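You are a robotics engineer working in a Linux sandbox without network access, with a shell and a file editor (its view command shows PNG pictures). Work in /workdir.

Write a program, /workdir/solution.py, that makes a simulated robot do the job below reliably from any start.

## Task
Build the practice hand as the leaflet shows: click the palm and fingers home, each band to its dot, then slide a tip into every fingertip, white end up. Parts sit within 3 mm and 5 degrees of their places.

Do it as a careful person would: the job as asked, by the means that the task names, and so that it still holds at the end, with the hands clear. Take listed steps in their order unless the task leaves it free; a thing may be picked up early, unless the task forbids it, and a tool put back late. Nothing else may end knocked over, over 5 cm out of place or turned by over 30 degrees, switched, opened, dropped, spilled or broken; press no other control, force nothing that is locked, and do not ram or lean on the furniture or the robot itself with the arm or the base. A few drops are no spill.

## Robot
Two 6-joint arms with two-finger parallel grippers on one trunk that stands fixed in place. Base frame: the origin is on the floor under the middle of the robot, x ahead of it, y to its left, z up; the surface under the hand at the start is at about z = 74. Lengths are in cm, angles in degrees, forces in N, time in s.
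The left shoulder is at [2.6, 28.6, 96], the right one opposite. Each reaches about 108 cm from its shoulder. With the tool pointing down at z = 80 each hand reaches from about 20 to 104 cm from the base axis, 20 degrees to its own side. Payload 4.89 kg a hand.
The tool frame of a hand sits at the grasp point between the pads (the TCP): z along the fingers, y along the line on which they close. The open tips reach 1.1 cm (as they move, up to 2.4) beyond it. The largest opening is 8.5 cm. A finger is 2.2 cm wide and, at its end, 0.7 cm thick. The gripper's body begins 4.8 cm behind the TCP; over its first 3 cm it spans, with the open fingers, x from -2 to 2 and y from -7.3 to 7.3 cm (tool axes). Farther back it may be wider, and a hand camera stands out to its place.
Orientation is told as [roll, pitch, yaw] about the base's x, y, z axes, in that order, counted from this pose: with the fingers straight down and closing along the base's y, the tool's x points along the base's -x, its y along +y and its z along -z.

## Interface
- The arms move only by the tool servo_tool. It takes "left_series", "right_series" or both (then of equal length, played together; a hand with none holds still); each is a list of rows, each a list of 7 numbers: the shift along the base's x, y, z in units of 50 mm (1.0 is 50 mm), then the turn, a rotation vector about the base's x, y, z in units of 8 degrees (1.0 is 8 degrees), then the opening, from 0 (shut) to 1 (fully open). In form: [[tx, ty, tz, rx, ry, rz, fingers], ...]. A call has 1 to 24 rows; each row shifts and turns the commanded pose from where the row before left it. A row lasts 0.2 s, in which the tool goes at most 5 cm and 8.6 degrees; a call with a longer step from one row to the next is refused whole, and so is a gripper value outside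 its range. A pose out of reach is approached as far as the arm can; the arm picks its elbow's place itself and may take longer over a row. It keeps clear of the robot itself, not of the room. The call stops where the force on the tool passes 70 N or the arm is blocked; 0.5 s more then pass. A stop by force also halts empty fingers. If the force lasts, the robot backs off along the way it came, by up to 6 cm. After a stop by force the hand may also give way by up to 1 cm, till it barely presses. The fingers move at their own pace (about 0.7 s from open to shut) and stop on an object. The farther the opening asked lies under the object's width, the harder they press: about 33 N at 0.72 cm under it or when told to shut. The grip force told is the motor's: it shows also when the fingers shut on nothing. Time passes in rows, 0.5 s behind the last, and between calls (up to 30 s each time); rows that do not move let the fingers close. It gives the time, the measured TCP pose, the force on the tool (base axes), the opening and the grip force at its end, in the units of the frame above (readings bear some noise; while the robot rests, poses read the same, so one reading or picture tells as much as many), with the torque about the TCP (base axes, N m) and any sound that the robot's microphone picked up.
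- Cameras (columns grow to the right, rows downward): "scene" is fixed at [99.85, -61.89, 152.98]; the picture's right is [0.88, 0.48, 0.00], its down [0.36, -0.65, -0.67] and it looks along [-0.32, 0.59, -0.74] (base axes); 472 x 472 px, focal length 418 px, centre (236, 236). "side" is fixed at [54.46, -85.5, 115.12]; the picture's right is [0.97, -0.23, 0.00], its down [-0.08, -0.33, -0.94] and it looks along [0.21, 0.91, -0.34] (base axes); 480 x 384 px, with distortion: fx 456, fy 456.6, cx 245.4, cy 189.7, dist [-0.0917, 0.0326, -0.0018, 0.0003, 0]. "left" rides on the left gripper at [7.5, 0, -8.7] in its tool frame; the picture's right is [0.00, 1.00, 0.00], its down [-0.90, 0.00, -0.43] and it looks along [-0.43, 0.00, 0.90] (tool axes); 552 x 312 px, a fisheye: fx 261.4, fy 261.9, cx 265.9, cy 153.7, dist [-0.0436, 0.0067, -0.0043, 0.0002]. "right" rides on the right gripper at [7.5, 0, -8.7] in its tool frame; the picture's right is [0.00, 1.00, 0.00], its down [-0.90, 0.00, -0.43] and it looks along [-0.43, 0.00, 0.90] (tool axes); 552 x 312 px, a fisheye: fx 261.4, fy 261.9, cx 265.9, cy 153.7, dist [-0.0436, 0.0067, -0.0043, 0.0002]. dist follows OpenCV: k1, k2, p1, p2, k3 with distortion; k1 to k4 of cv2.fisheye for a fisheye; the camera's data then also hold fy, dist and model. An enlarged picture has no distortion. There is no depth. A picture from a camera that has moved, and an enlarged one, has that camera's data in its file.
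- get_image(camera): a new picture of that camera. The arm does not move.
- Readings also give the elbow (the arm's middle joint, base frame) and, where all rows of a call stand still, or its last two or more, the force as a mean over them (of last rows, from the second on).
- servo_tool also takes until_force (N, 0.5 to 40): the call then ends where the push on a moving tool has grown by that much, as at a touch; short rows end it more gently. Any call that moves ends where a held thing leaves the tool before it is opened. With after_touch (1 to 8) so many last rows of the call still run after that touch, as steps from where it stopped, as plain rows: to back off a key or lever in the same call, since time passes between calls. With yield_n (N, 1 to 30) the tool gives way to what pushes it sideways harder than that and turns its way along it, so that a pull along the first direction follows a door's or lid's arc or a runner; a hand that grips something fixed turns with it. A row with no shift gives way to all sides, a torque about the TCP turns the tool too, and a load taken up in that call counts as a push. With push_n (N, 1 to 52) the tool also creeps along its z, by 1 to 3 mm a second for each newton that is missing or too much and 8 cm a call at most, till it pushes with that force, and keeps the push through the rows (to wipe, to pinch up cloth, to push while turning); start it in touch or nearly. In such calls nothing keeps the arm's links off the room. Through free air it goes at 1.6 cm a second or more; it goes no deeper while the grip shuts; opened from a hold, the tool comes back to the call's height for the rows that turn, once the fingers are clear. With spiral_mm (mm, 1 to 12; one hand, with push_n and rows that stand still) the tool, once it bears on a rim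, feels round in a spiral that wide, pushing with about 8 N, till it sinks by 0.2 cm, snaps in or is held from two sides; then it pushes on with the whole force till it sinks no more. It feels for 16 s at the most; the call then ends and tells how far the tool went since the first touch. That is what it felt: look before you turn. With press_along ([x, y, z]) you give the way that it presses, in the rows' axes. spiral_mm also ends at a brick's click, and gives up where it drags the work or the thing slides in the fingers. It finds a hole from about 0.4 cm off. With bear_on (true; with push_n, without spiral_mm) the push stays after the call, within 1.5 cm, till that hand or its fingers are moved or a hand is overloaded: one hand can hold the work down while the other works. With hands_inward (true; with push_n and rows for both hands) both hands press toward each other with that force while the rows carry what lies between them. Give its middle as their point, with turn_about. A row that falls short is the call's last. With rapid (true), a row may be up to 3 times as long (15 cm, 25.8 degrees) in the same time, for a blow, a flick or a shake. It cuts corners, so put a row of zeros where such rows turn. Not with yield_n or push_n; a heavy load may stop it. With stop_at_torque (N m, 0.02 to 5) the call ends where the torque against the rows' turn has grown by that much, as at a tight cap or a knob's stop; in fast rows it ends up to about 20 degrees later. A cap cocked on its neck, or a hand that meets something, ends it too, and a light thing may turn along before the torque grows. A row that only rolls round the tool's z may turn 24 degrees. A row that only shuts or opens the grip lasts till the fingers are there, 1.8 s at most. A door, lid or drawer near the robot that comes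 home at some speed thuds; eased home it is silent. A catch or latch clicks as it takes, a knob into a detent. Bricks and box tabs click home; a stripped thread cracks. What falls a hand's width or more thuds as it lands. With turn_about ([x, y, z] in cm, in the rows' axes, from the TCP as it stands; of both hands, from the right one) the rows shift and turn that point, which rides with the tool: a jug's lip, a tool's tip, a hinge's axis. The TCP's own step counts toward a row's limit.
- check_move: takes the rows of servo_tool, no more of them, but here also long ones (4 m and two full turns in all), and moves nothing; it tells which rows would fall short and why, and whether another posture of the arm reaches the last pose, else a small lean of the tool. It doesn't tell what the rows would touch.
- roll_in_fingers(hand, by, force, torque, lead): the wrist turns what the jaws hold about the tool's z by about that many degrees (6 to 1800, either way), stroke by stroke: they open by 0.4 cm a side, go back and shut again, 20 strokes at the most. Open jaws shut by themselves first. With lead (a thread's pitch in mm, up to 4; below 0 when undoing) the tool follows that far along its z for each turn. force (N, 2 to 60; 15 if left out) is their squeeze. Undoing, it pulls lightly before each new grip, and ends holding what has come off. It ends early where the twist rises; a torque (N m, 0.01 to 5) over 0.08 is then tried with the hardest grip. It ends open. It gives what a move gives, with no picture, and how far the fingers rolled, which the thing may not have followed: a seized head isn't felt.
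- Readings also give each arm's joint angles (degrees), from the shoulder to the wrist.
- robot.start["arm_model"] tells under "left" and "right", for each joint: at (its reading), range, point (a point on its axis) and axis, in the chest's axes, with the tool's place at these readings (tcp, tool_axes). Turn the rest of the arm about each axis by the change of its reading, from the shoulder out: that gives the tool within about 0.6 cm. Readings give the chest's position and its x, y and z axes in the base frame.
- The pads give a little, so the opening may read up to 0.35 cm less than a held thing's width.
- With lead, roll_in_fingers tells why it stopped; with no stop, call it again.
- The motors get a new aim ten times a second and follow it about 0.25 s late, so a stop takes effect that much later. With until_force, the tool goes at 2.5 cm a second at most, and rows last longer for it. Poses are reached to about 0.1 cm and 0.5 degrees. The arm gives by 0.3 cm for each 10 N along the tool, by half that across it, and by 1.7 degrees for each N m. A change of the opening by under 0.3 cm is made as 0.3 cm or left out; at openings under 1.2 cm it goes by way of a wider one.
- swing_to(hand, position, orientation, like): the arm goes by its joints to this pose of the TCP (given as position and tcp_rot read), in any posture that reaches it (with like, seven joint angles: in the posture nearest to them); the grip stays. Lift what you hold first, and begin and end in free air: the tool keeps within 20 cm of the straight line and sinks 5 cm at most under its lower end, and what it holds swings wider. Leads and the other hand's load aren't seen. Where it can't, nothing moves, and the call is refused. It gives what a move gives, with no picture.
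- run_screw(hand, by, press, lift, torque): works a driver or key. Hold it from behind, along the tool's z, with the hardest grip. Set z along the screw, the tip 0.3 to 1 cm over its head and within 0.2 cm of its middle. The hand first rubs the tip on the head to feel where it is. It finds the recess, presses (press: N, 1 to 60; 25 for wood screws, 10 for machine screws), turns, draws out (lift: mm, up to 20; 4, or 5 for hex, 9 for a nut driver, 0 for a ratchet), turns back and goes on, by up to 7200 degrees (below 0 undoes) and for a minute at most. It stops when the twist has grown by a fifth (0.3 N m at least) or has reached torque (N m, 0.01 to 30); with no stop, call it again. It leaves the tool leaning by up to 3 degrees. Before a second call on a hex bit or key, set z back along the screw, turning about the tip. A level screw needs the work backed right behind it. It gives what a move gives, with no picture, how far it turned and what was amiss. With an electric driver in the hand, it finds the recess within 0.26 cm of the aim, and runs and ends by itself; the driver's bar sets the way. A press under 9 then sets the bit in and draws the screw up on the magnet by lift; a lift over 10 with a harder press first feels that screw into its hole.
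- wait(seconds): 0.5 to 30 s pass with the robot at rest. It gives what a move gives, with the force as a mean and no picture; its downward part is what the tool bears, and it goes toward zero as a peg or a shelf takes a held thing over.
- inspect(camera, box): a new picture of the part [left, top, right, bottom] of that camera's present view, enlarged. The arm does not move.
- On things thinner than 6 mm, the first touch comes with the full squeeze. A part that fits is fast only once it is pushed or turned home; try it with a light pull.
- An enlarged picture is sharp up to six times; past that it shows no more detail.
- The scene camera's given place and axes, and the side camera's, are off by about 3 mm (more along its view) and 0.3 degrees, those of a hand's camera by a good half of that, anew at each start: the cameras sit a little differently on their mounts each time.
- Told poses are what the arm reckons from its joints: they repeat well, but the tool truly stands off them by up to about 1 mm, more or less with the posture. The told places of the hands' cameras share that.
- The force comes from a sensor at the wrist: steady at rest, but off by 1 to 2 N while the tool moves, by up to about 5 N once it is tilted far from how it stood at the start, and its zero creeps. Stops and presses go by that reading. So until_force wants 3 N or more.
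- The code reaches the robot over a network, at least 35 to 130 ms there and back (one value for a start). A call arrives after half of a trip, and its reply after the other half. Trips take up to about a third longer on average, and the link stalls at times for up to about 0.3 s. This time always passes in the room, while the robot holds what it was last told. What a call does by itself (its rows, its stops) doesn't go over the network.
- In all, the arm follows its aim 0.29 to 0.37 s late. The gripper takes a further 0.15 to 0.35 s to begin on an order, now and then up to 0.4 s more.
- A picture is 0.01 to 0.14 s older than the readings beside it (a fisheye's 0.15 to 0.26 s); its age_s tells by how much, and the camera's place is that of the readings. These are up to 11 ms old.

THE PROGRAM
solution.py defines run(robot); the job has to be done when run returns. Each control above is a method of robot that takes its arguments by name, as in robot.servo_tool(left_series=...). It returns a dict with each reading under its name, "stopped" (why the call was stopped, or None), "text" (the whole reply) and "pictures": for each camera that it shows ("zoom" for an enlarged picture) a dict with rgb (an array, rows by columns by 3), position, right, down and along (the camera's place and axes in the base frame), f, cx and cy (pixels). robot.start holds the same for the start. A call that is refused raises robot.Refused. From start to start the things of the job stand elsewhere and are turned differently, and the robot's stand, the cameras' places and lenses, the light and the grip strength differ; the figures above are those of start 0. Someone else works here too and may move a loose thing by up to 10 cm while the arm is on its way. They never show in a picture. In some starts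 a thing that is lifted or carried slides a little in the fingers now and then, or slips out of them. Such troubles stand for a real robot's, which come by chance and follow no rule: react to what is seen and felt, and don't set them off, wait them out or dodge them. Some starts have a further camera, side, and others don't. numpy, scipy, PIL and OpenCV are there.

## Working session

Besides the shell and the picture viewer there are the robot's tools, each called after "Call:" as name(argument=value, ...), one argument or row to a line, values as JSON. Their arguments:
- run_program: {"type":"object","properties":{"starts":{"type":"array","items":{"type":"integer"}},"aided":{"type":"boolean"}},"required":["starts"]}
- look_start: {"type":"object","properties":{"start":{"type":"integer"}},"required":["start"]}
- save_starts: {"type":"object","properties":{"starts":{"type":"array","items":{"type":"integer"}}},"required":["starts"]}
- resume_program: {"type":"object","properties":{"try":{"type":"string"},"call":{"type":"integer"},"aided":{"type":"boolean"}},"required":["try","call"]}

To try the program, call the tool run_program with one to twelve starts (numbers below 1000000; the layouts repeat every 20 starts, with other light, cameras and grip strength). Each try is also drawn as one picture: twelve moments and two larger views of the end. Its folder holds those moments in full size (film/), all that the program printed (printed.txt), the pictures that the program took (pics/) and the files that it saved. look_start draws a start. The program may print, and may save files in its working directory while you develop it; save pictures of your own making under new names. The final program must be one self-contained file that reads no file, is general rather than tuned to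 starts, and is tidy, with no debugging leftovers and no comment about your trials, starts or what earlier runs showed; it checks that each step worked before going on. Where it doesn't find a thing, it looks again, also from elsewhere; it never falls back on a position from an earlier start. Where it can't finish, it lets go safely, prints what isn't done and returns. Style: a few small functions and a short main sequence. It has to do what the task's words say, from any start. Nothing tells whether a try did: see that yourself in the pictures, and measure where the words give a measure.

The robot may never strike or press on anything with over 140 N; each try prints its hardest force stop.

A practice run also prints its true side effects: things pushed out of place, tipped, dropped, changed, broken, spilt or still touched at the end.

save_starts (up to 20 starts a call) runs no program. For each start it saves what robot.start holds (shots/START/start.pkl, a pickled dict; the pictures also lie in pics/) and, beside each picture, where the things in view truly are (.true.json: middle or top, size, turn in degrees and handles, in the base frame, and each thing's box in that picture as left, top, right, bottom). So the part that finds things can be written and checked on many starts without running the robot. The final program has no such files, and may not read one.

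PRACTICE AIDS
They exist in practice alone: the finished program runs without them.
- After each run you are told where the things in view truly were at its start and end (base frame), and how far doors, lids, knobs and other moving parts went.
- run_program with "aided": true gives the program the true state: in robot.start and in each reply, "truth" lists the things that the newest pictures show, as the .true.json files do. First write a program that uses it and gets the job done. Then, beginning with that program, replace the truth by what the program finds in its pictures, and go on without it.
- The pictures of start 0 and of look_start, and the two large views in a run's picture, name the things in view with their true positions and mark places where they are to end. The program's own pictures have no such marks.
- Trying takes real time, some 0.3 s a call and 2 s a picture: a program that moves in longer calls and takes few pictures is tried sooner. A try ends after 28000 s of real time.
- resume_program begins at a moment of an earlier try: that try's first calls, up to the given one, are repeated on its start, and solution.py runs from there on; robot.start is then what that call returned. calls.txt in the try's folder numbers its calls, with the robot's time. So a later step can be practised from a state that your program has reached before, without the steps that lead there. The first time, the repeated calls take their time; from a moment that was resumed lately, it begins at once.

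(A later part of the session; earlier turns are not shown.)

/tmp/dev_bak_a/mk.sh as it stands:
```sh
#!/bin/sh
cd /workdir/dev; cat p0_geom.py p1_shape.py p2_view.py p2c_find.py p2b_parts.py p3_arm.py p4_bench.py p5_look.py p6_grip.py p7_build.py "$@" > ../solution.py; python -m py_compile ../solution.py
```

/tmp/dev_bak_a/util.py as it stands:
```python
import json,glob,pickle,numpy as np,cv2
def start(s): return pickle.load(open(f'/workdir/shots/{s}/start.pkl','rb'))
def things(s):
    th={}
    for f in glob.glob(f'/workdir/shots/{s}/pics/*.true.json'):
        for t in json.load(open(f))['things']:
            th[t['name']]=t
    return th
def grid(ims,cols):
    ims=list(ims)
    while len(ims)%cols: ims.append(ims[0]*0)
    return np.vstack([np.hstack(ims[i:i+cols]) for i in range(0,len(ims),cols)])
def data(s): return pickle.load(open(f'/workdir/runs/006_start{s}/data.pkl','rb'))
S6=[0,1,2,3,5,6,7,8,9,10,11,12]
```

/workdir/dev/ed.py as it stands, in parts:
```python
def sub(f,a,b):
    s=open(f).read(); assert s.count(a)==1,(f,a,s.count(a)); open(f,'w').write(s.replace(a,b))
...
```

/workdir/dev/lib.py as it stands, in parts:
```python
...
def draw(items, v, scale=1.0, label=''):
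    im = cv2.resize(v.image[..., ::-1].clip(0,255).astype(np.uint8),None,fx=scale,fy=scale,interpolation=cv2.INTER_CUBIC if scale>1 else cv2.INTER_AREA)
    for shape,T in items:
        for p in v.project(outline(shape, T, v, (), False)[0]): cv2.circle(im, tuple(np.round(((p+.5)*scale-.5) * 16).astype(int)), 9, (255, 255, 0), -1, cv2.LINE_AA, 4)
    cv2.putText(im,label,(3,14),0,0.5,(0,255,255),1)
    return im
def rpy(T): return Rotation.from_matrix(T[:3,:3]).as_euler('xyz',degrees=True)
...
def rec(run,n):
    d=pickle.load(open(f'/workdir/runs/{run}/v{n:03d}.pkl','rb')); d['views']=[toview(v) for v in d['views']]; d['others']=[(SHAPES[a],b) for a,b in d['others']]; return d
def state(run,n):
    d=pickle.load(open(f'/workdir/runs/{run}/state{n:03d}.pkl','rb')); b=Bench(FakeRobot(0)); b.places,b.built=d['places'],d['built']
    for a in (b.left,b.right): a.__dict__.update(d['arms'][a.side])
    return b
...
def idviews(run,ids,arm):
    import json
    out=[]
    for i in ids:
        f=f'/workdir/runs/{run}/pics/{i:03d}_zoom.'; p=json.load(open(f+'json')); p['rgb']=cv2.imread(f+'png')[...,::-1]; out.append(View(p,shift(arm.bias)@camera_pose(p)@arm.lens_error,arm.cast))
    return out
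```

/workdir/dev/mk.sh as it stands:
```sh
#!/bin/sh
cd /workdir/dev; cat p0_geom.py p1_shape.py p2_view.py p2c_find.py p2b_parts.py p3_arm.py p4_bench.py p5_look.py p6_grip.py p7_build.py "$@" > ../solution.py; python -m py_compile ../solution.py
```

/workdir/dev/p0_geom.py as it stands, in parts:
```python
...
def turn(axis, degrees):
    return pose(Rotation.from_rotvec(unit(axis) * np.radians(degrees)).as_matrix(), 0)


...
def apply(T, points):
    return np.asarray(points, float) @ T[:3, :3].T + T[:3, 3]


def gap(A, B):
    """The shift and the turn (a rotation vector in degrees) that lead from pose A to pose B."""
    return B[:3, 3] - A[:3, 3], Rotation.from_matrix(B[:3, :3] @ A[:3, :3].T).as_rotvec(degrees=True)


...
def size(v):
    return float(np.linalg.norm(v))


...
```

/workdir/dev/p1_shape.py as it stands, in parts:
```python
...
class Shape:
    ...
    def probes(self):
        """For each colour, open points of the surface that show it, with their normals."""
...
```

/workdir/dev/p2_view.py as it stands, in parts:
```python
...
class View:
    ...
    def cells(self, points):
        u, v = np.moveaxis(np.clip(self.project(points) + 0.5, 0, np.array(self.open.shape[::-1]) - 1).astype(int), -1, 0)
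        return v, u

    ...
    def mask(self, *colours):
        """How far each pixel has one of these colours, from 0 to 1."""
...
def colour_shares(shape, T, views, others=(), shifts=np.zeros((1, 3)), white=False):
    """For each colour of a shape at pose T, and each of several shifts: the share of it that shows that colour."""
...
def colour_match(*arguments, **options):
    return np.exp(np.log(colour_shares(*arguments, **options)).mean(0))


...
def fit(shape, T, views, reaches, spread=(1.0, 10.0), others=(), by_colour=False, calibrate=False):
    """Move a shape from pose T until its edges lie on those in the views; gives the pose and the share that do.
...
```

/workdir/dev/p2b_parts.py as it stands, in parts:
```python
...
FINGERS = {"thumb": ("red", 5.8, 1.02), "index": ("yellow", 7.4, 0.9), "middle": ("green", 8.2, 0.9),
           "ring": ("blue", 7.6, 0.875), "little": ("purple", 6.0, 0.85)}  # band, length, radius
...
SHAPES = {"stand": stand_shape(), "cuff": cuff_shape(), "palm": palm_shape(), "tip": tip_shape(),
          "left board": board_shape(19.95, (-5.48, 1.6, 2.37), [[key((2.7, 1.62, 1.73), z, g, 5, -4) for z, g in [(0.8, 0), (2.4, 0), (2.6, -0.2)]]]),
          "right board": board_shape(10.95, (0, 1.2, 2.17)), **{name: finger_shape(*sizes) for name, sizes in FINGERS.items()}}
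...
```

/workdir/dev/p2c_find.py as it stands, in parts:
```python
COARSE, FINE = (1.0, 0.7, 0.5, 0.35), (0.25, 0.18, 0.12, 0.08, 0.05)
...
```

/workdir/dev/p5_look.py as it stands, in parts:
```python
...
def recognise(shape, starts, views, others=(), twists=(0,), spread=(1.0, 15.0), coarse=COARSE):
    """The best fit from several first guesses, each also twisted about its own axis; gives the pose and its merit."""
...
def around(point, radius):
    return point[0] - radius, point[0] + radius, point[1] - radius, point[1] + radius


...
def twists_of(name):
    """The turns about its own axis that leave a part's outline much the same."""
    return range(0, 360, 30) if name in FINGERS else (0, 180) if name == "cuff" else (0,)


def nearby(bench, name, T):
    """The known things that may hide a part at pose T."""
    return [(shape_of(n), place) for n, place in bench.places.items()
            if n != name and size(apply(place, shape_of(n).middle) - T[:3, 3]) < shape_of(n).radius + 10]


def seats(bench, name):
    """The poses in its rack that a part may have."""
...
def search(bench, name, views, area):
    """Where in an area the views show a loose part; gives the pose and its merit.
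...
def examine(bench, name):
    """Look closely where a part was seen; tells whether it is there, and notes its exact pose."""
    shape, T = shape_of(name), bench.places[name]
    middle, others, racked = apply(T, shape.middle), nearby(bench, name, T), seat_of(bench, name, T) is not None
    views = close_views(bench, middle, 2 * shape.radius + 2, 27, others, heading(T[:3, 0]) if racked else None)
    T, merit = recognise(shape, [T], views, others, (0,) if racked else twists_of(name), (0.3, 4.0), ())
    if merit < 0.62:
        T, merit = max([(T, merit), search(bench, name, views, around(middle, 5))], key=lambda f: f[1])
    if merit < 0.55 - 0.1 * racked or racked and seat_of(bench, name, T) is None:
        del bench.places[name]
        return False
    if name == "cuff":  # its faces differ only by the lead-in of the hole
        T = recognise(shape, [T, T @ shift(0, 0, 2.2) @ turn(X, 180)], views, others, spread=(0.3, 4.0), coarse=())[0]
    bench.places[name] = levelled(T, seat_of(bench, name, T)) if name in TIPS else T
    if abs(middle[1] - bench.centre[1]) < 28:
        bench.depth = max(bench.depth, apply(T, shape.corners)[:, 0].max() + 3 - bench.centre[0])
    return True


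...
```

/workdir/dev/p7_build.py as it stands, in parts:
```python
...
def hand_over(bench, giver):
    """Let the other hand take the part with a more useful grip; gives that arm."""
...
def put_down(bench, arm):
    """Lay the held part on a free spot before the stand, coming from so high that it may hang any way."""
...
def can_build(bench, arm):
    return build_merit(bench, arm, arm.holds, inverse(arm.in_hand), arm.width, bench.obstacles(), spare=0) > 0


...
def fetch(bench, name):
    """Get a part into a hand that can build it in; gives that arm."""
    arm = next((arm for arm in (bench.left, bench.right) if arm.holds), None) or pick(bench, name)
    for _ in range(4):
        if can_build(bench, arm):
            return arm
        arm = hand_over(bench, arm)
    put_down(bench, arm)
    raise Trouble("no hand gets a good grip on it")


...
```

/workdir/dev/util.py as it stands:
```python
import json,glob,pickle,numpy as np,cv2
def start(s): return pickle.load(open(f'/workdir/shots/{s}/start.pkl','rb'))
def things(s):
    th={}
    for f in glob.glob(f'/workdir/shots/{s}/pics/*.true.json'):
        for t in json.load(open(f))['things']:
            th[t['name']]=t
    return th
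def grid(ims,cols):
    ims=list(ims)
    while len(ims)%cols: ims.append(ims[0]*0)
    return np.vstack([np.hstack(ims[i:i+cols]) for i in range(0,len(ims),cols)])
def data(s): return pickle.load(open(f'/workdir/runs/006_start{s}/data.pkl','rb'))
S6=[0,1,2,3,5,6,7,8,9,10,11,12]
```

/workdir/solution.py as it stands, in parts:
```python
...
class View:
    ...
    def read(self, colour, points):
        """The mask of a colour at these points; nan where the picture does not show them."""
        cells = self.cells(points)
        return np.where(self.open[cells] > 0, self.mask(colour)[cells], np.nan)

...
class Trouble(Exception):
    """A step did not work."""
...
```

View /workdir/v/a.jpg

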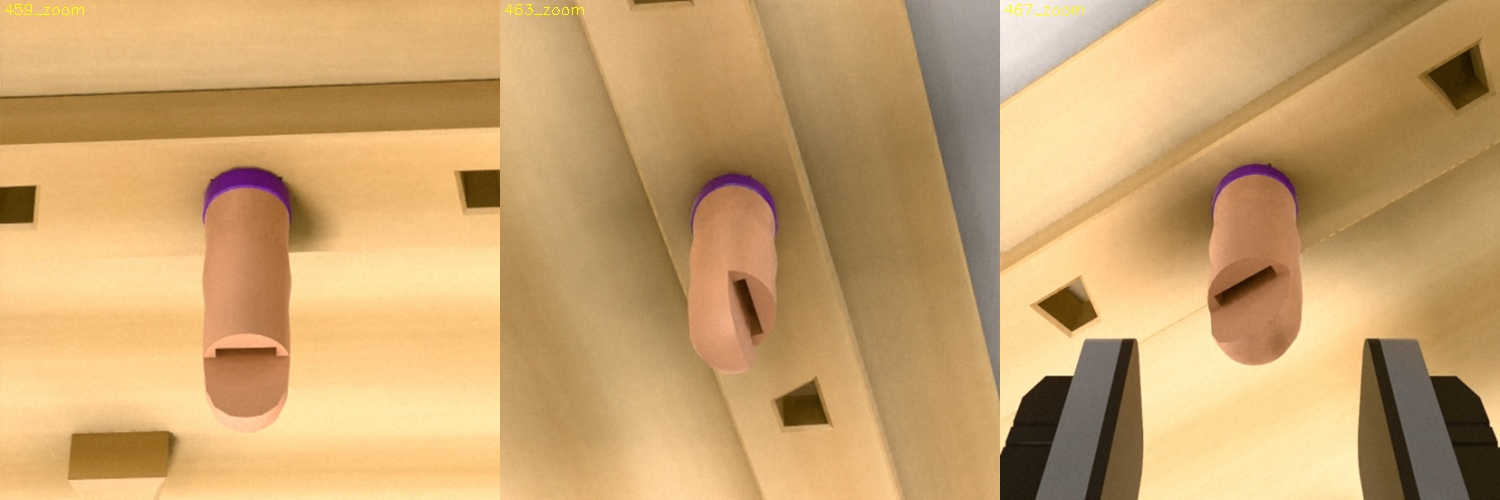

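```bash
cd /workdir/dev && cat > t_x.py <<'E'
from lib import *
b=state('035_start122',152)
print({k:(v[:3,3],rpy(v)) for k,v in b.places.items() if 'board' in k}, b.left.cast, b.right.cast)
vs=idviews('035_start122',[459,463],b.left)
sh=SHAPES['little']
ss=seats(b,'little')
for s in ss:
    m=colour_match(sh,s,vs)[0]
    print(s[:3,3],m)
s=max(ss,key=lambda s:colour_match(sh,s,vs)[0])
T,m=recognise(sh,[s],vs,(),(0,),(0.3,4.0),())
print(T[:3,3],rpy(T),m,colour_shares(sh,T,vs).ravel())
for v in vs:
    hsv=cv2.cvtColor(v.image/np.float32(255*v.cast),cv2.COLOR_RGB2HSV)
    for c in sh.colours:
        p=apply(T,sh.probes[c][0]); print(c,np.percentile(hsv[v.cells(p)],[10,50,90],axis=0).T.round(2).tolist())
cv2.imwrite('/workdir/v/a.jpg',np.hstack([cv2.resize(draw([(sh,T)],v),(500,500)) for v in vs]+[cv2.resize(cv2.cvtColor((v.mask('skin')*255).astype(np.uint8),cv2.COLOR_GRAY2BGR),(500,500)) for v in vs[:1]]))
E
python t_x.py
```

```text
{'left board': (array([55.809, 38.976, 73.889]), array([-0.226, -0.245,  2.082])), 'right board': (array([ 49.644, -18.934,  73.855]), array([  0.024,  -0.241, -20.532]))} [1.045 0.998 0.959] [1.087 1.001 0.919]
[50.685 28.793 76.304] 0.13094570021973104
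[50.503 33.79  76.285] 0.04862166383263153
[50.322 38.786 76.265] 0.3966424239920482
[50.14  43.783 76.245] 0.03163669981338244
[49.959 48.78  76.226] 0.08505172717997145
[50.199 38.568 76.272] [0.368 2.716 2.232] 0.14410271957212548 [0.873 0.101]
skin [[24.35, 26.05, 30.47], [0.42, 0.51, 0.6], [0.64, 0.74, 0.91]]
purple [[25.64, 34.83, 294.2], [0.48, 0.51, 0.61], [0.47, 0.71, 0.79]]
skin [[23.83, 25.67, 36.78], [0.43, 0.48, 0.55], [0.5, 0.72, 0.82]]
purple [[25.58, 35.54, 257.21], [0.44, 0.53, 0.56], [0.48, 0.54, 0.78]]
```

View /workdir/v/a.jpg

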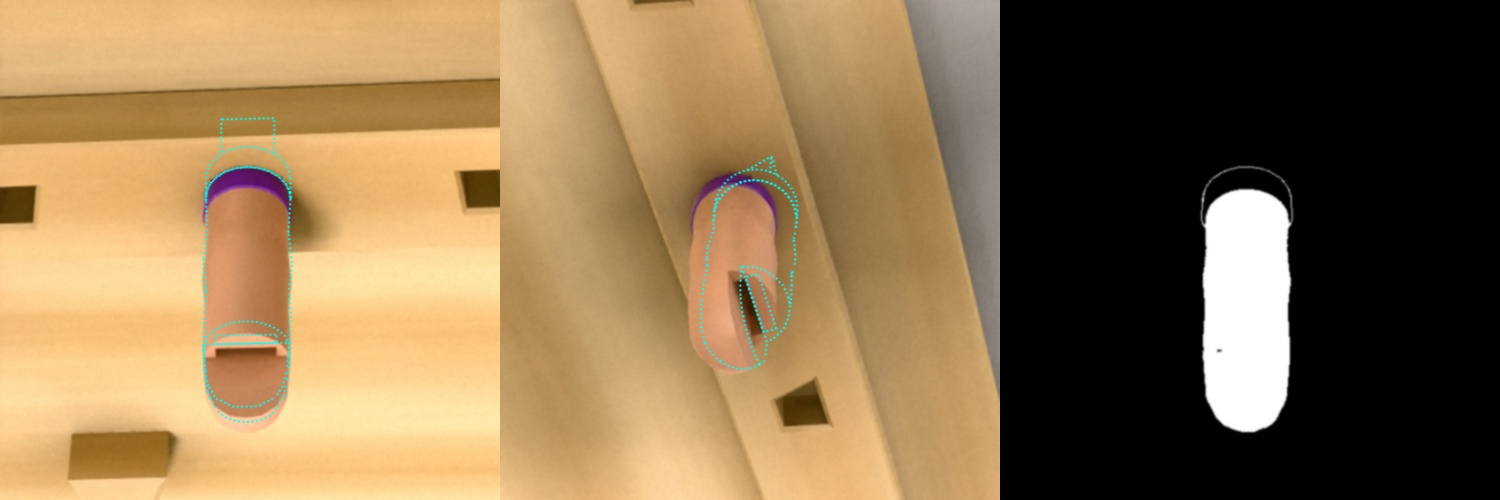

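```bash
cd /workdir/dev && nproc && cat > t_x.py <<'E'
from lib import *
import glob,re,copy
from multiprocessing import Pool
def job(a):
    run,n=a
    d=rec(run,n)
    if d['name'] not in FINGERS: return None
    sh=copy.copy(SHAPES[d['name']]); sh.edges,sh.triangles=d['squash']
    t=time.time()
    T,m=recognise(sh,[d['T']],d['views'],d['others'],range(30,360,30),(0.2,0.2,0.2,2.0,2.0,10.0),())
    return run,n,d['tag'],d['name'],len(d['views']),d['merit'],m,size(gap(d['T'],T)[1]),time.time()-t
J=[]
for f in sorted(glob.glob('/workdir/runs/035_*/log.txt')):
    L=[l for l in open(f) if re.match(r'\[\d+\] \S*settle ',l)]
    J+=[(f.split('/')[-2],int(l[1:l.index(']')])) for l in L[::2]]
with Pool(6) as p: R=[r for r in p.map(job,J) if r]
print(len(R),np.mean([r[-1] for r in R]))
D=np.array([r[6]-r[5] for r in R]); print(np.percentile(D,[5,25,50,75,90]),np.percentile([r[5] for r in R],[5,25,50,75]))
for r in R:
    if r[6]>r[5]-0.01: print(*[round(x,2) if isinstance(x,float) else x for x in r])
E
OMP_NUM_THREADS=1 python t_x.py
```

```text
2
153 0.8524629991818098
[-0.244 -0.127 -0.068 -0.028  0.001] [0.689 0.807 0.861 0.882]
035_start122 46 hand_over/take/settle thumb 2 0.85 0.85 0.03 1.02
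035_start122 53 hand_over/take/settle thumb 2 0.35 0.35 177.58 0.82
035_start122 139 insert/measure/settle little 2 0.69 0.7 6.99 0.51
035_start122 143 insert/measure/settle little 2 0.7 0.82 53.34 0.31
035_start122 147 insert/measure/settle little 2 0.67 0.83 54.3 0.46
035_start122 151 insert/measure/settle little 2 0.7 0.78 56.67 0.37
035_start122 156 insert/measure/settle little 2 0.69 0.85 57.38 0.24
035_start122 160 insert/measure/settle little 2 0.68 0.84 126.42 0.32
035_start122 164 insert/measure/settle little 2 0.7 0.8 39.37 0.54
035_start122 168 insert/measure/settle little 2 0.71 0.79 40.33 0.65
035_start122 173 insert/measure/settle little 2 0.79 0.81 25.86 0.57
035_start143 38 hand_over/take/settle thumb 2 0.81 0.81 0.01 0.81
035_start145 43 hand_over/take/settle thumb 2 0.81 0.81 0.02 1.14
035_start146 49 insert/measure/settle thumb 2 0.78 0.78 0.5 0.81
035_start149 94 insert/measure/settle ring 2 0.87 0.86 1.13 0.45
035_start149 108 insert/measure/settle little 2 0.81 0.81 0.53 0.73
035_start150 39 hand_over/take/settle thumb 2 0.82 0.82 0.01 1.15
035_start150 49 hand_over/take/settle thumb 2 0.82 0.81 0.21 0.85
035_start150 97 insert/measure/settle ring 2 0.89 0.89 0.03 0.95
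035_start152 87 insert/measure/settle ring 2 0.82 0.83 0.06 0.81
035_start154 44 hand_over/take/settle thumb 2 0.85 0.85 0.01 0.59
035_start154 64 hand_over/take/settle thumb 2 0.81 0.81 0.01 1.22
035_start158 39 hand_over/take/settle thumb 2 0.79 0.8 0.04 0.9
```

```bash
cd /workdir/dev && cat > t_x.py <<'E'
from lib import *
b=state('035_start122',152)
vs=idviews('035_start122',[459,463],b.left)
sh=SHAPES['little']
ss=seats(b,'little')
s=max(ss,key=lambda s:colour_match(sh,s,vs)[0])
o=nearby(b,'little',s)
T,m=recognise(sh,[s],vs,o,(0,),(1.0,4.0))
print(T[:3,3],rpy(T),m,colour_shares(sh,T,vs).ravel())
for tw in range(0,360,30):
    T2,m=recognise(sh,[T@turn(Z,tw)],vs,o,(0,),(1.0,15),()); print(tw,rpy(T2),round(m,2), colour_match(sh,T2,vs), fit(sh,T2,vs,FINE[2:])[1])
T3,m=search(b,'little',vs,around(s[:3,3],5)); print(T3[:3,3],rpy(T3),m)
T3,m=recognise(sh,[T3],vs,o,twists_of('little'),coarse=()); print(T3[:3,3],rpy(T3),m)
E
OMP_NUM_THREADS=1 python t_x.py
```

```text
[50.682 38.536 76.359] [-0.101 -0.169  2.3  ] 0.84271069906464 [0.965 0.805]
0 [-0.098 -0.167  2.301] 0.84 [0.881] 0.8202948600903682
30 [-0.099 -0.123 29.304] 0.66 [0.906] 0.6215493072123193
60 [-0.12  -0.023 63.996] 0.61 [0.89] 0.5588911874605461
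90 [ -0.204   0.065 101.77 ] 0.65 [0.836] 0.6245076077235827
120 [ -0.015   0.007 121.91 ] 0.66 [0.887] 0.6144228092974299
150 [  0.046  -0.112 151.927] 0.67 [0.924] 0.625142927489265
180 [   0.095   -0.202 -179.045] 0.73 [0.913] 0.6688224356747157
210 [   0.158   -0.37  -160.416] 0.73 [0.893] 0.6876212036517455
240 [   0.054   -0.255 -119.89 ] 0.74 [0.897] 0.6781420489788251
270 [  0.239  -0.242 -79.4  ] 0.68 [0.882] 0.6451144675866805
300 [  0.051  -0.287 -52.064] 0.68 [0.885] 0.6424985903021196
330 [ -0.041  -0.224 -22.184] 0.71 [0.883] 0.6603422658057916
[50.682 38.536 76.359] [-0.099 -0.169  2.302] 0.8428741425860677
[50.682 38.536 76.359] [-0.098 -0.168  2.301] 0.8428800788331877
```

```bash
cd /workdir/dev && cat ed.py && python - <<'E'
from ed import *
sub('p5_look.py','''    T, merit = recognise(shape, [T], views, others, (0,) if racked else twists_of(name), (0.3, 4.0), ())
    if merit < 0.62:
        T, merit = max([(T, merit), search(bench, name, views, around(middle, 5))], key=lambda f: f[1])
''','''    found = [recognise(shape, [T], views, others, (0,) if racked else twists_of(name), (0.3, 4.0), ())]
    if found[0][1] < 0.62:
        nearest, _ = search(bench, name, views, around(middle, 5))
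        found += [recognise(shape, [T], views, others, spread=(1.0, 4.0)),
                  recognise(shape, [] if nearest is None else [nearest], views, others, twists_of(name), (0.3, 4.0), ())]
    T, merit = max(found, key=lambda f: f[1])
''')
E
awk '/===== thumb/,/===== index/' ../runs/035_start154/log.txt | cut -c1-200 | head -70
```

```text
def sub(f,a,b):
    s=open(f).read(); assert s.count(a)==1,(f,a,s.count(a)); open(f,'w').write(s.replace(a,b))
def between(f,a,b,new):
    s=open(f).read(); i=s.index(a); j=s.index(b,i+1) if b else len(s); open(f,'w').write(s[:i]+new+s[j:])
===== thumb
[35] pick/examine merit 0.86 moved [-0.    0.03  0.03] [ 0.31  1.46 -0.06] []
[36] pick/take/sideways merit 0.92 moved [-0.03  0.03  0.02] [-0.  0. -0.] []
  t361 pick/take/creep left 12 {'until_force': 5} went [ 0.02  0.05 -3.42] at [47.86 52.01 75.8 ] F [-0.2  0.5  0.1] open 8.53 0.0 
  t364 pick/take left 2 {} went [-0.03  0.17  0.33] at [47.83 52.18 76.13] F [-3.5  4.5 12.4] open 4.87 37.3 
[37] pick/check_hold/sideways merit 0.75 moved [-0.01  0.23 -0.12] [ 0. -0. -0.] [4.84]
[38] hand_over/check_hold/sideways merit 0.85 moved [-0.21  0.   -0.04] [ 0. -0. -0.] [4.84]
[39] hand_over/take/settle merit 0.84 moved [-0.19  0.03  0.04] [ 0.42 -0.15 -0.68] [4.84]
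[40] hand_over/take/settle merit 0.84 moved [-0.19  0.23 -0.15] [-5.55 -0.13 -0.74] [4.84]
[41] hand_over/take/sideways merit 0.88 moved [ 0.03 -0.14  0.11] [ 0.  0. -0.] [4.84]
  t423 hand_over/take/creep right 12 {'until_force': 5} went [ 0.16  2.96 -1.82] at [55.02  3.52 91.93] F [-6.1 -1.3 -1.9] open 3.51 0.0 
  t426 hand_over/take right 2 {} went [0.06 0.04 0.12] at [55.08  3.56 92.05] F [-4.7  2.1  1.7] open 1.91 40.3 
[42] hand_over/check_hold/sideways merit 0.71 moved [ 0.15 -0.04 -0.  ] [ 0.  0. -0.] [1.33]
[43] hand_over/check_hold/sideways merit 0.68 moved [ 0.15 -0.05 -0.01] [ 0.  0. -0.] [1.33]
[44] hand_over/take/settle merit 0.85 moved [ 0.12  0.04 -0.01] [ 0.92  0.55 -1.18] [1.33]
[45] hand_over/take/settle merit 0.85 moved [-0.   -0.05  0.08] [ 0.91  0.55 -1.18] [1.33]
[46] hand_over/take/sideways merit 0.86 moved [-0.03  0.02 -0.01] [-0. -0. -0.] [1.33]
  t459 hand_over/take/creep left 12 {'until_force': 5} went [-0.12 -2.36 -2.54] at [49.42  5.55 82.66] F [ 1.9  1.5 -0.7] open 8.32 0.0 
  t461 hand_over/take left 2 {} went [-0.01  0.01  0.06] at [49.41  5.56 82.72] F [-0.5  3.1 -0.1] open 6.0 41.3 
[47] hand_over/check_hold/sideways merit 0.91 moved [-0.06 -0.35 -0.3 ] [-0. -0. -0.] [4.84]
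[48] hand_over/check_hold/sideways merit 0.90 moved [ 0.21 -0.39 -0.24] [ 0. -0. -0.] [4.84]
[49] hand_over/take/settle merit 0.30 moved [ 0.07 -0.15  0.18] [ 0.49 -0.48 -1.5 ] [4.84]
[50] hand_over/take/settle merit 0.89 moved [ 0.05 -0.08 -0.02] [-3.   -1.56 -0.65] [4.84]
[51] hand_over/take/sideways merit 0.92 moved [-0.01 -0.01  0.02] [0. 0. 0.] [4.84]
  t516 hand_over/take/creep right 12 {'until_force': 5} went [-1.31  2.99 -1.18] at [52.35  2.98 87.05] F [-6.1 -3.5 -1.8] open 3.48 0.0 
  t519 hand_over/take right 2 {} went [-0.02  0.08 -0.04] at [52.33  3.06 87.01] F [-8.5 -3.8 -1.9] open 2.03 40.7 
[52] hand_over/check_hold/sideways merit 0.71 moved [ 0.09  0.2  -0.04] [-0. -0. -0.] [1.36]
[53] hand_over/check_hold/sideways merit 0.62 moved [0.11 0.18 0.02] [-0. -0.  0.] [1.36]
[54] hand_over/take/settle merit 0.69 moved [0.08 0.29 0.05] [ 0.48 -3.42 -3.23] [1.36]
[55] hand_over/take/settle merit 0.68 moved [0.06 0.12 0.04] [ 0.51 -3.19 -2.92] [1.36]
[56] hand_over/take/sideways merit 0.76 moved [-0.04 -0.04 -0.06] [ 0. -0. -0.] [1.36]
  t560 hand_over/take/creep left 12 {'until_force': 5} went [-0.03 -2.69 -2.27] at [55.51  6.61 93.04] F [ 1.6  1.8 -0.9] open 3.45 0.0 
  t561 hand_over/take left 2 {} went [0. 0. 0.] at [55.51  6.61 93.04] F [ 1.9  1.7 -0.5] open 1.39 41.2 
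[57] hand_over/check_hold/sideways merit 0.70 moved [0.02 0.01 0.01] [-0.  0.  0.] [1.33]
  t580 put_down/creep left 39 {'until_force': 4} went [-0.04 -0.07 -3.31] at [50.3  14.88 80.78] F [-0.1  0.5  0.7] open 1.33 40.3 stopped in row 19 (left hand): FORCE's line, as far along as the tool
thumb: no hand gets a good grip on it
[58] recover/follow_stand merit 0.64 moved [-0.01 -0.01 -0.  ] [ 0.    0.   -0.12] []
[59] pick/examine merit 0.00 moved [ 0.02  0.08 -0.15] [-19.89   0.35  90.65] []
[60] pick/examine merit 0.80 moved [ 0.35  0.11 -0.43] [ 0.06 -0.69 -7.9 ] []
[61] pick/take/sideways merit 0.72 moved [ 0.01 -0.01 -0.06] [0. 0. 0.] []
  t638 pick/take/creep left 12 {'until_force': 5} went [ 0.01  0.14 -3.45] at [48.94 17.14 76.86] F [-0.5  0.1  0. ] open 3.51 0.0 
  t639 pick/take left 2 {} went [0. 0. 0.] at [48.94 17.14 76.86] F [-0.7  0.1 -0.3] open 1.36 40.6 
[62] pick/check_hold/sideways merit 0.58 moved [ 0.05  0.06 -0.05] [ 0.  0. -0.] [1.36]
[63] hand_over/check_hold/sideways merit 0.73 moved [-0.07  0.06 -0.08] [ 0. -0. -0.] [1.36]
[64] hand_over/take/settle merit 0.81 moved [-0.05  0.07 -0.08] [-0.11  1.57 -1.89] [1.36]
[65] hand_over/take/settle merit 0.81 moved [-0.05 -0.02 -0.  ] [-0.1   1.57 -1.89] [1.36]
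[66] hand_over/take/sideways merit 0.87 moved [-0.07  0.08 -0.07] [0. 0. 0.] [1.36]
  t675 hand_over/take/creep right 12 {'until_force': 5} went [ 0.04  2.41 -2.56] at [55.28  2.57 92.77] F [-5.2 -1.2 -1.3] open 3.25 0.1 
  t676 hand_over/take right 2 {} went [-0.01 -0.02  0.01] at [55.27  2.55 92.78] F [-4.2 -1.6 -1.4] open 1.33 40.3 
[67] hand_over/check_hold/sideways merit 0.82 moved [-0.03  0.02 -0.07] [ 0. -0. -0.] [1.33]
[68] insert/measure/sideways merit 0.69 moved [ 0.04 -0.01  0.11] [ 0.  0. -0.] [1.33]
[69] insert/measure/sideways merit 0.75 moved [-0.    0.01  0.04] [ 0.  0. -0.] [1.33]
[70] insert/measure/settle merit 0.77 moved [0.05 0.05 0.03] [-0.21  0.    0.44] [1.33]
[71] insert/measure/settle merit 0.77 moved [ 0.05 -0.07  0.03] [-0.2   0.    0.43] [1.33]
  t719 insert/creep right 20 {'until_force': 4} went [ 5.98  0.01 -0.39] at [63.29 15.05 90.49] F [-1.1 -0.3 -0.2] open 1.97 41.0 
[72] insert/measure/sideways merit 0.77 moved [ 0.03 -0.03  0.02] [ 0.  0. -0.] [1.97]
[73] insert/measure/sideways merit 0.72 moved [0.01 0.01 0.03] [ 0.  0. -0.] [1.97]
[74] insert/measure/settle merit 0.86 moved [-0.04 -0.04  0.01] [ 0.29  0.16 -0.75] [1.97]
[75] insert/measure/settle merit 0.87 moved [-0.04 -0.03  0.01] [ 0.29  0.16 -0.76] [1.97]
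  t724 insert right 17 {'until_force': 4} went [ 0.07  0.06 -0.93] at [63.36 15.11 89.58] F [-1.1 -0.1  0.7] open 1.97 40.5 stopped in row 11 (right hand): FORCE's line, as far along as the tool got
  t727 insert/push right 8 {'push_n': 10, 'press_along': [0, 0, -1]} went [-0.04 -0.03 -0.92] at [63.32 15.08 88.66] F [-0.7 -0.4  0.3] open 1.97 40.6 
  t729 click_home/push right 8 {'push_n': 24, 'press_along': [0, 0, -1]} went [-0.02  0.06 -0.27] at [63.3  15.14 88.39] F [-5.9 -1.4 24.3] open 1.97 40.9 heard: snap
[76] check_built/sideways merit 0.74 moved [ 0.04 -0.04  0.01] [ 0.  0. -0.] []
[77] check_built/sideways merit 0.70 moved [0.01 0.01 0.04] [ 0.  0. -0.] []
[78] check_built merit 0.80 moved [ 0.02 -0.01 -0.  ] [-0.02 -0.1  -0.44] []
===== index
```

```bash
cd /workdir/dev && python - <<'E'
from ed import *
sub('p7_build.py','''    for _ in range(4):
        if can_build(bench, arm):
            return arm
        arm = hand_over(bench, arm)
    put_down(bench, arm)
    raise Trouble("no hand gets a good grip on it")
''','''    for passes in itertools.count():
        if can_build(bench, arm):
            return arm
        if passes == 5:
            put_down(bench, arm)
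            raise Trouble("no hand gets a good grip on it")
        arm = hand_over(bench, arm)
''')
E
./mk.sh; cd ..; python - <<'E'
import ast,re,collections
s=open('solution.py').read()
names=collections.Counter(re.findall(r'[A-Za-z_]\w*',s))
t=ast.parse(s)
for n in ast.walk(t):
    if isinstance(n,(ast.FunctionDef,ast.ClassDef)) and names[n.name]<2: print('unused',n.name)
    if isinstance(n,ast.Name) and isinstance(n.ctx,ast.Store) and names[n.id]<2: print('unused var',n.id,n.lineno)
    if isinstance(n,ast.Attribute) and isinstance(n.ctx,ast.Store) and names[n.attr]<2: print('unused attr',n.attr,n.lineno)
    if isinstance(n,ast.FunctionDef):
        st={x.id for x in ast.walk(n) if isinstance(x,ast.Name) and isinstance(x.ctx,ast.Store)}|{a.arg for a in n.args.args}
        ld={x.id for x in ast.walk(n) if isinstance(x,ast.Name) and isinstance(x.ctx,ast.Load)}
        if st-ld-{'_'}: print(n.name,st-ld-{'_'})
L=s.split('\n'); print(len(L), [sum(len(l)>k for l in L) for k in (100,110,120,130,140)])
print(sorted(((n.end_lineno-n.lineno+1,n.name) for n in ast.walk(t) if isinstance(n,ast.FunctionDef)),reverse=True)[:12])
for i,l in enumerate(L):
    if len(l)>120: print(i+1,len(l),l)
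E
```

```text
unused run
1590 [214, 143, 77, 28, 8]
[(38, 'grips_of'), (38, 'fit'), (29, 'insert'), (26, 'take'), (23, '__init__'), (22, 'route'), (22, 'pick'), (21, 'survey'), (20, 'shoves'), (20, 'examine'), (19, 'calibrate'), (18, 'hand_over')]
144 134         lines = [np.linspace(p, q, int(size(q - p) / 0.25) + 1, endpoint=False) for p, q in self.edges[self.sharp & ~self.marked, :2]]
247 122         u, v = np.moveaxis(np.clip(self.project(points) + 0.5, 0, np.array(self.open.shape[::-1]) - 1).astype(int), -1, 0)
258 126             hue, saturation, brightness = cv2.split(cv2.cvtColor(self.image / np.float32(255 * self.cast), cv2.COLOR_RGB2HSV))
260 131             inside = [(h0 <= hue) & (hue <= h1) & (s0 <= saturation) & (saturation <= s1) & (b0 <= brightness) & (brightness <= b1)
272 121         pixels = cv2.distanceTransform(np.uint8(self.mask(colour) * self.open < 0.4), cv2.DIST_L2, 3)[self.cells(points)]
273 126         return np.maximum(1 - pixels / self.focal * np.linalg.norm(points - self.pose[:3, 3], axis=1), 0) * self.shows(points)
327 128     one, two = (cv2.remap(view.image, (pixels + side).astype(np.float32), None, cv2.INTER_LINEAR) for side in (across, -across))
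328 121     contrast = np.where(view.shows(points + shifts[:, None]), np.minimum(np.linalg.norm(one - two, axis=2) / 25, 1), 0.3)
339 126         profile = profile + np.atleast_3d(cv2.remap(image, grid, None, cv2.INTER_LINEAR, borderMode=cv2.BORDER_REPLICATE)) / 3
351 121     reaches: how far to look for edges in each round (cm). spread: how far it may have to move and turn, in its own axes.
379 131             change = np.linalg.solve(J.T @ (J * weight[:, None]) + np.diag(sigma ** -2), J.T @ (weight * off) - moved / sigma ** 2)
446 123     shaft = [(0.57, 1.017), (0.245 * length, 0.963), (0.39 * length, 1.033), (0.51 * length, 0.958), (0.6 * length, 0.978),
448 126     end = [(step + 0.002, 0.966), (length - 0.86, 0.92), (length - 0.53, 0.845), (length - 0.23, 0.68), (length - 0.03, 0.33)]
454 132     shape.faces[band] = shape.faces[band][np.ptp(shape.faces[band][..., 2], axis=1) > 0]  # the collar's ends do not have its colour
463 133         (1.2, 0.9, 0.65, 2.13), (2.4, 1.47, 1.67, 2.93), (3.65, 1.45, 1.95, 4.22), (4.64, 1.35, 1.68, 5.34), (5.2, 1.15, 1.15, 5.8)]]
479 125     solids = [[slab(depth / 2, 13, z, 0.8) for z in (0, 0.8)], [slab(half, 12.2, z, 0.3, x) for z in (0.8, height)], *extras]
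484 150           "left board": board_shape(19.95, (-5.48, 1.6, 2.37), [[key((2.7, 1.62, 1.73), z, g, 5, -4) for z, g in [(0.8, 0), (2.4, 0), (2.6, -0.2)]]]),
485 127           "right board": board_shape(10.95, (0, 1.2, 2.17)), **{name: finger_shape(*sizes) for name, sizes in FINGERS.items()}}
515 131     body = [[[-2, -4.1, -9.6], [2, 4.1, -4.8]], [[-1.85, -7.3, -9.6], [1.85, 7.3, end - 7]], [[-3.8, -3.8, -28], [3.8, 3.8, -9.6]],
546 124         self.holds, self.in_hand, self.width = None, None, 0.0  # a part's name, its pose in the tool frame, its width there
607 121         return [*(np.array(step) / 5).tolist(), *(np.array(spin) / 8).tolist(), float(np.clip(self.grip / WIDEST, 0, 1))]
685 128 LEAFLET = np.mgrid[0:12:2, -26:26:2, 0:28:2].reshape(3, -1).T @ [X, Y, Z + X / 4]  # the space that it may take up, leaning back
722 125         if wrist[:, 2].min() < TABLE + 12 or "stand" in self.places and wrist[:, 1].max() > self.centre[1] + WALL_SIDE - 6.2:
724 128         return wrist[:, 2].min() > TABLE + 35 or np.linalg.norm(self.obstacles()[::5, None] - wrist, axis=2).min(initial=99) > 9
737 121         wanted, needed = np.array([out, out, BERTH, into, into]), np.minimum([out, out, min(out, into), into, into], 0.3)
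756 133         way = [T for leg in self.route(arm, target, 2.5 if arm.holds else 4.0) if leg for T in [*leg[1:-1:2], leg[-1], leg[-1]]][:-1]
771 126         blinds = [corners for a in (self.left, self.right) for corners in apply(a.tool, box_points(hand_boxes(a.opening)[:9]))
863 122     slots = [(colour_match(shape, T, views, nearby(bench, name, T))[0], T) for T in seats(bench, name) if within(area, T)]
864 125     found += [recognise(shape, [T], views, nearby(bench, name, T), spread=(0.15, 2.0), coarse=()) for T in best_of(slots, 2)]
866 121     views = [view.without([apply(T, s.corners + 0.25 * unit(s.corners - s.middle)) for s, T in known]) for view in views]
869 121     odd = [turn(Y, lean) @ turn(Z, roll) for lean in np.arange(0, 181, 22.5) for roll in rolls if lean % 180 or not roll]
872 145             starts = guesses(shape, [resting(shape, tilt, TABLE + level) for tilt in tilts], views, area, 3 if name in FINGERS else 8, **options)
879 127     """The upright pose in an area at which the views best show a round thing of the stand's size with the mat all round it."""
911 135         T, merit = recognise(SHAPES["stand"], [disc_on_mat(views, around(spot, 28))], views, twists=range(0, 360, 45), spread=ON_TABLE)
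920 122     """The pose of a board near a spot and its merit; a fit with only the long edges right is tried further along them."""
926 122     starts = [T @ shift(x, y, 0) for x, y in [(0, 0), (-2, 0), (2, 0), (0, -2), (0, 2), (0, -4), (0, 4), (0, -6), (0, 6)]]
931 122     """Look over the left (1), middle (0) or right (-1) of the table; note anew the wanted parts and those known there."""
934 135     views = bench.look(arm, spot, 50, 42, [(-30 * arm.outward, 8 + 20 * again), (60 * arm.outward, 25 - 10 * again), (20 * again, 42)])
943 137     area = np.clip(around(spot, 27), *(np.repeat(bench.centre[:2] + limit, 2) for limit in ([TABLE_FRONT, -WALL_SIDE], [24, WALL_SIDE])))
944 122     known = [n for n in PARTS if n in bench.places and n not in bench.built and within(around(spot, 20), bench.places[n])]
987 121                   recognise(shape, [] if nearest is None else [nearest], views, others, twists_of(name), (0.3, 4.0), ())]
1004 134     close = [functools.partial(comb, bench, name, bench.centre + [x, first * y, 1]) for y in (20, 40, 0, -20, -40) for x in (-12, 12)]
1026 130             T = recognise(SHAPES["palm"], [T @ palm], views, twists=range(-30, 31, 10), spread=flat, coarse=())[0] @ inverse(palm)
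1034 124 STANDOFF, AHEAD = 5.0, 6.0  # how far from a part an open hand looks at it, and how far before its place a part is looked at
1038 126     """Grips round frames (z the way in, y the way that the jaws close, the origin between the pads), each both ways round."""
1039 128     for (frame, extra), depth, tilt, slide, margin, flip in itertools.product(frames, depths, tilts, slides, margins, (0, 180)):
1041 131         penalty = cost + extra + 0.25 * abs(depths[0] - depth) + 0.004 * abs(tilt) + 0.1 * abs(slide) + 0.1 * (margins[0] - margin)
1055 126         grips = [*grip_family([(beside(1.1, roll) @ turn(Z, 90), 0) for roll in range(0, 360, 90)], 2.2, (-0.5, -1.0), False)]
1060 152         wrist = [(beside(z, side + roll), 0.008 * abs(roll) + 0.5 * (0.1 - z)) for side in (0, 180) for roll in range(-30, 31, 10) for z in (0.1, -0.2)]
1061 154         grips = [*grip_family([(above(7.6, y), 0.1 * abs(y - 0.3)) for y in (0.3, -1.2, 1.8)], 2.9, (1.0,), True, tilts=(0, 20, -20), margins=(1.7, 1.0)),
1066 141         grips = [*grip_family([(above(length - BED_LENGTH), 0)], 1.94 * radius, (1.7, 1.2), True, tilts=(0, 12, -12), slides=(0, 0.3, -0.3)),
1067 144                  *grip_family([(above(length - BED_LENGTH) @ turn(Z, roll), 0.3) for roll in range(30, 180, 30)], 1.94 * radius, (1.7,), False),
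1068 131                  *grip_family([(beside(z, roll), 0.05 * (z - 1.2)) for roll in rolls for z in (1.2, 0.42 * length)], 2.04 * radius,
1072 134             grips += grip_family([(beside(length / 2 - 0.7, roll) @ turn(Z, 90), 0) for roll in rolls], length + 1.37, (0.65,), False,
1076 136         corners = [(beside(z, side) @ turn(Y, lean) @ shift(np.copysign(1.1, lean), 0, 0), 0.2 + 0.004 * abs(lean) + 0.1 * abs(z - 1.2))
1078 144         grips = [*grip_family([(above(4.0), 0)], 0.17, (1.1, 0.8), True, tilts=(0, 10, -10, 20, -20), slides=(0, 0.35, -0.35), margins=(1.15,)),
1080 139                  *grip_family([(beside(0.6, side), 0.1) for side in (90, 270)], 0.17, (0.25,), False, tilts=(0, 15, -15), margins=(1.15,)),
1083 139     return [g for g in grips if box_gap(hand_boxes(g.opening), g.tool, skin) > 0.12 and box_gap(hand_boxes(g.width), g.tool, skin) > -0.16]
1105 125     """How well a hand can set a part in its place when it holds it so (tool: its pose in the part's frame); 0 if not at all.
1110 140     if room <= 0.1 * spare or angle(tool[:3, 2], -Z) > 45 or not all(bench.reaches(arm, shift(spare, 0, spare) @ T) for T in (high, front)):
1130 127     for merit, g in sorted(((min(room, 0.5) - g.cost, g) for g, room in zip(grips, rooms) if room > 0.1), key=lambda r: -r[0]):
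1145 127     rooms = [min(bench.room(hand_boxes(g.opening, g.width), raised @ g.tool @ shift(0, 0, -back), points) for back in (0, 2.5))
1160 133     """Level steps of these lengths that would bring a part (points on it) into the open and nearer to the middle, the best first."""
1164 123         crowding = [np.mean(np.maximum(1 - walls.query(skin[::3] + length * way)[0] / 3.5, 0) ** 2) for length in range(7)]
1168 142                 scored.append((-crowding[length] - 2 * max(crowding[:length + 1]) - 0.003 * (2 * length + np.hypot(x + 12, y)), length * way))
1181 130                 T = shift(apply(bench.places[name], [0, 0, 2 + 4 * aside]) + (0.1 + 0.45 * abs(bench.places[name][2, 1])) * Z) @ T
1183 138                 T = shift(middle + aside * shape_of(name).radius * np.cross(Z, unit(step)) - 0.5 * (middle[2] - skin[:, 2].min()) * Z) @ T
1190 127                 yield from ((arm, T, step) for arm in (bench.left, bench.right)[::1 if middle[1] > bench.centre[1] - 8 else -1]
1191 129                             if all(bench.reaches(arm, stop) for stop in stops) and bench.apart(arm, T, bench.other(arm).parking))
1219 121     """The pose in the hand of a plate that is held by its faces: midway between the dark pads in the hand's own view."""
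1235 123         T, shifts = arm.tool @ shift(1.5 * Z) @ turn(Y, swing) @ shift(-1.5 * Z) @ arm.in_hand, slides @ arm.tool[:3, :3].T
1248 123     slid, slid_merit = recognise(shape, slipped_poses(arm, shape, views, others), views, others, twists, spread, coarse=())
1291 130         arm.set_grip(grip.width - 0.27 if name in TIPS and grip.width > 1 else 0)  # a hard squeeze on its edges flicks a tip away
1339 124     if racked and sideways(SHAPES["right board"], bench.places["right board"], bench.view(arm, T[:3, 3], 14), ())[1] < 0.35:
1355 128         T = shift(bench.centre[0] - before, bench.centre[1] / 2 - aside, TABLE + height) @ turn(Z, yaw) @ turn(Y, pitch) @ level
1456 122     if not bench.aim(observer, mouth, 34, (-(45, 25, 65)[attempt % 3] * observer.outward, 65), nearby(bench, name, goal)):
1502 128         T, merit = recognise(shape, [goal @ shift(0, 0, z) for z in (0, 0.4, 0.8)], views, others, spread=(0.2, 2.0), coarse=())
```

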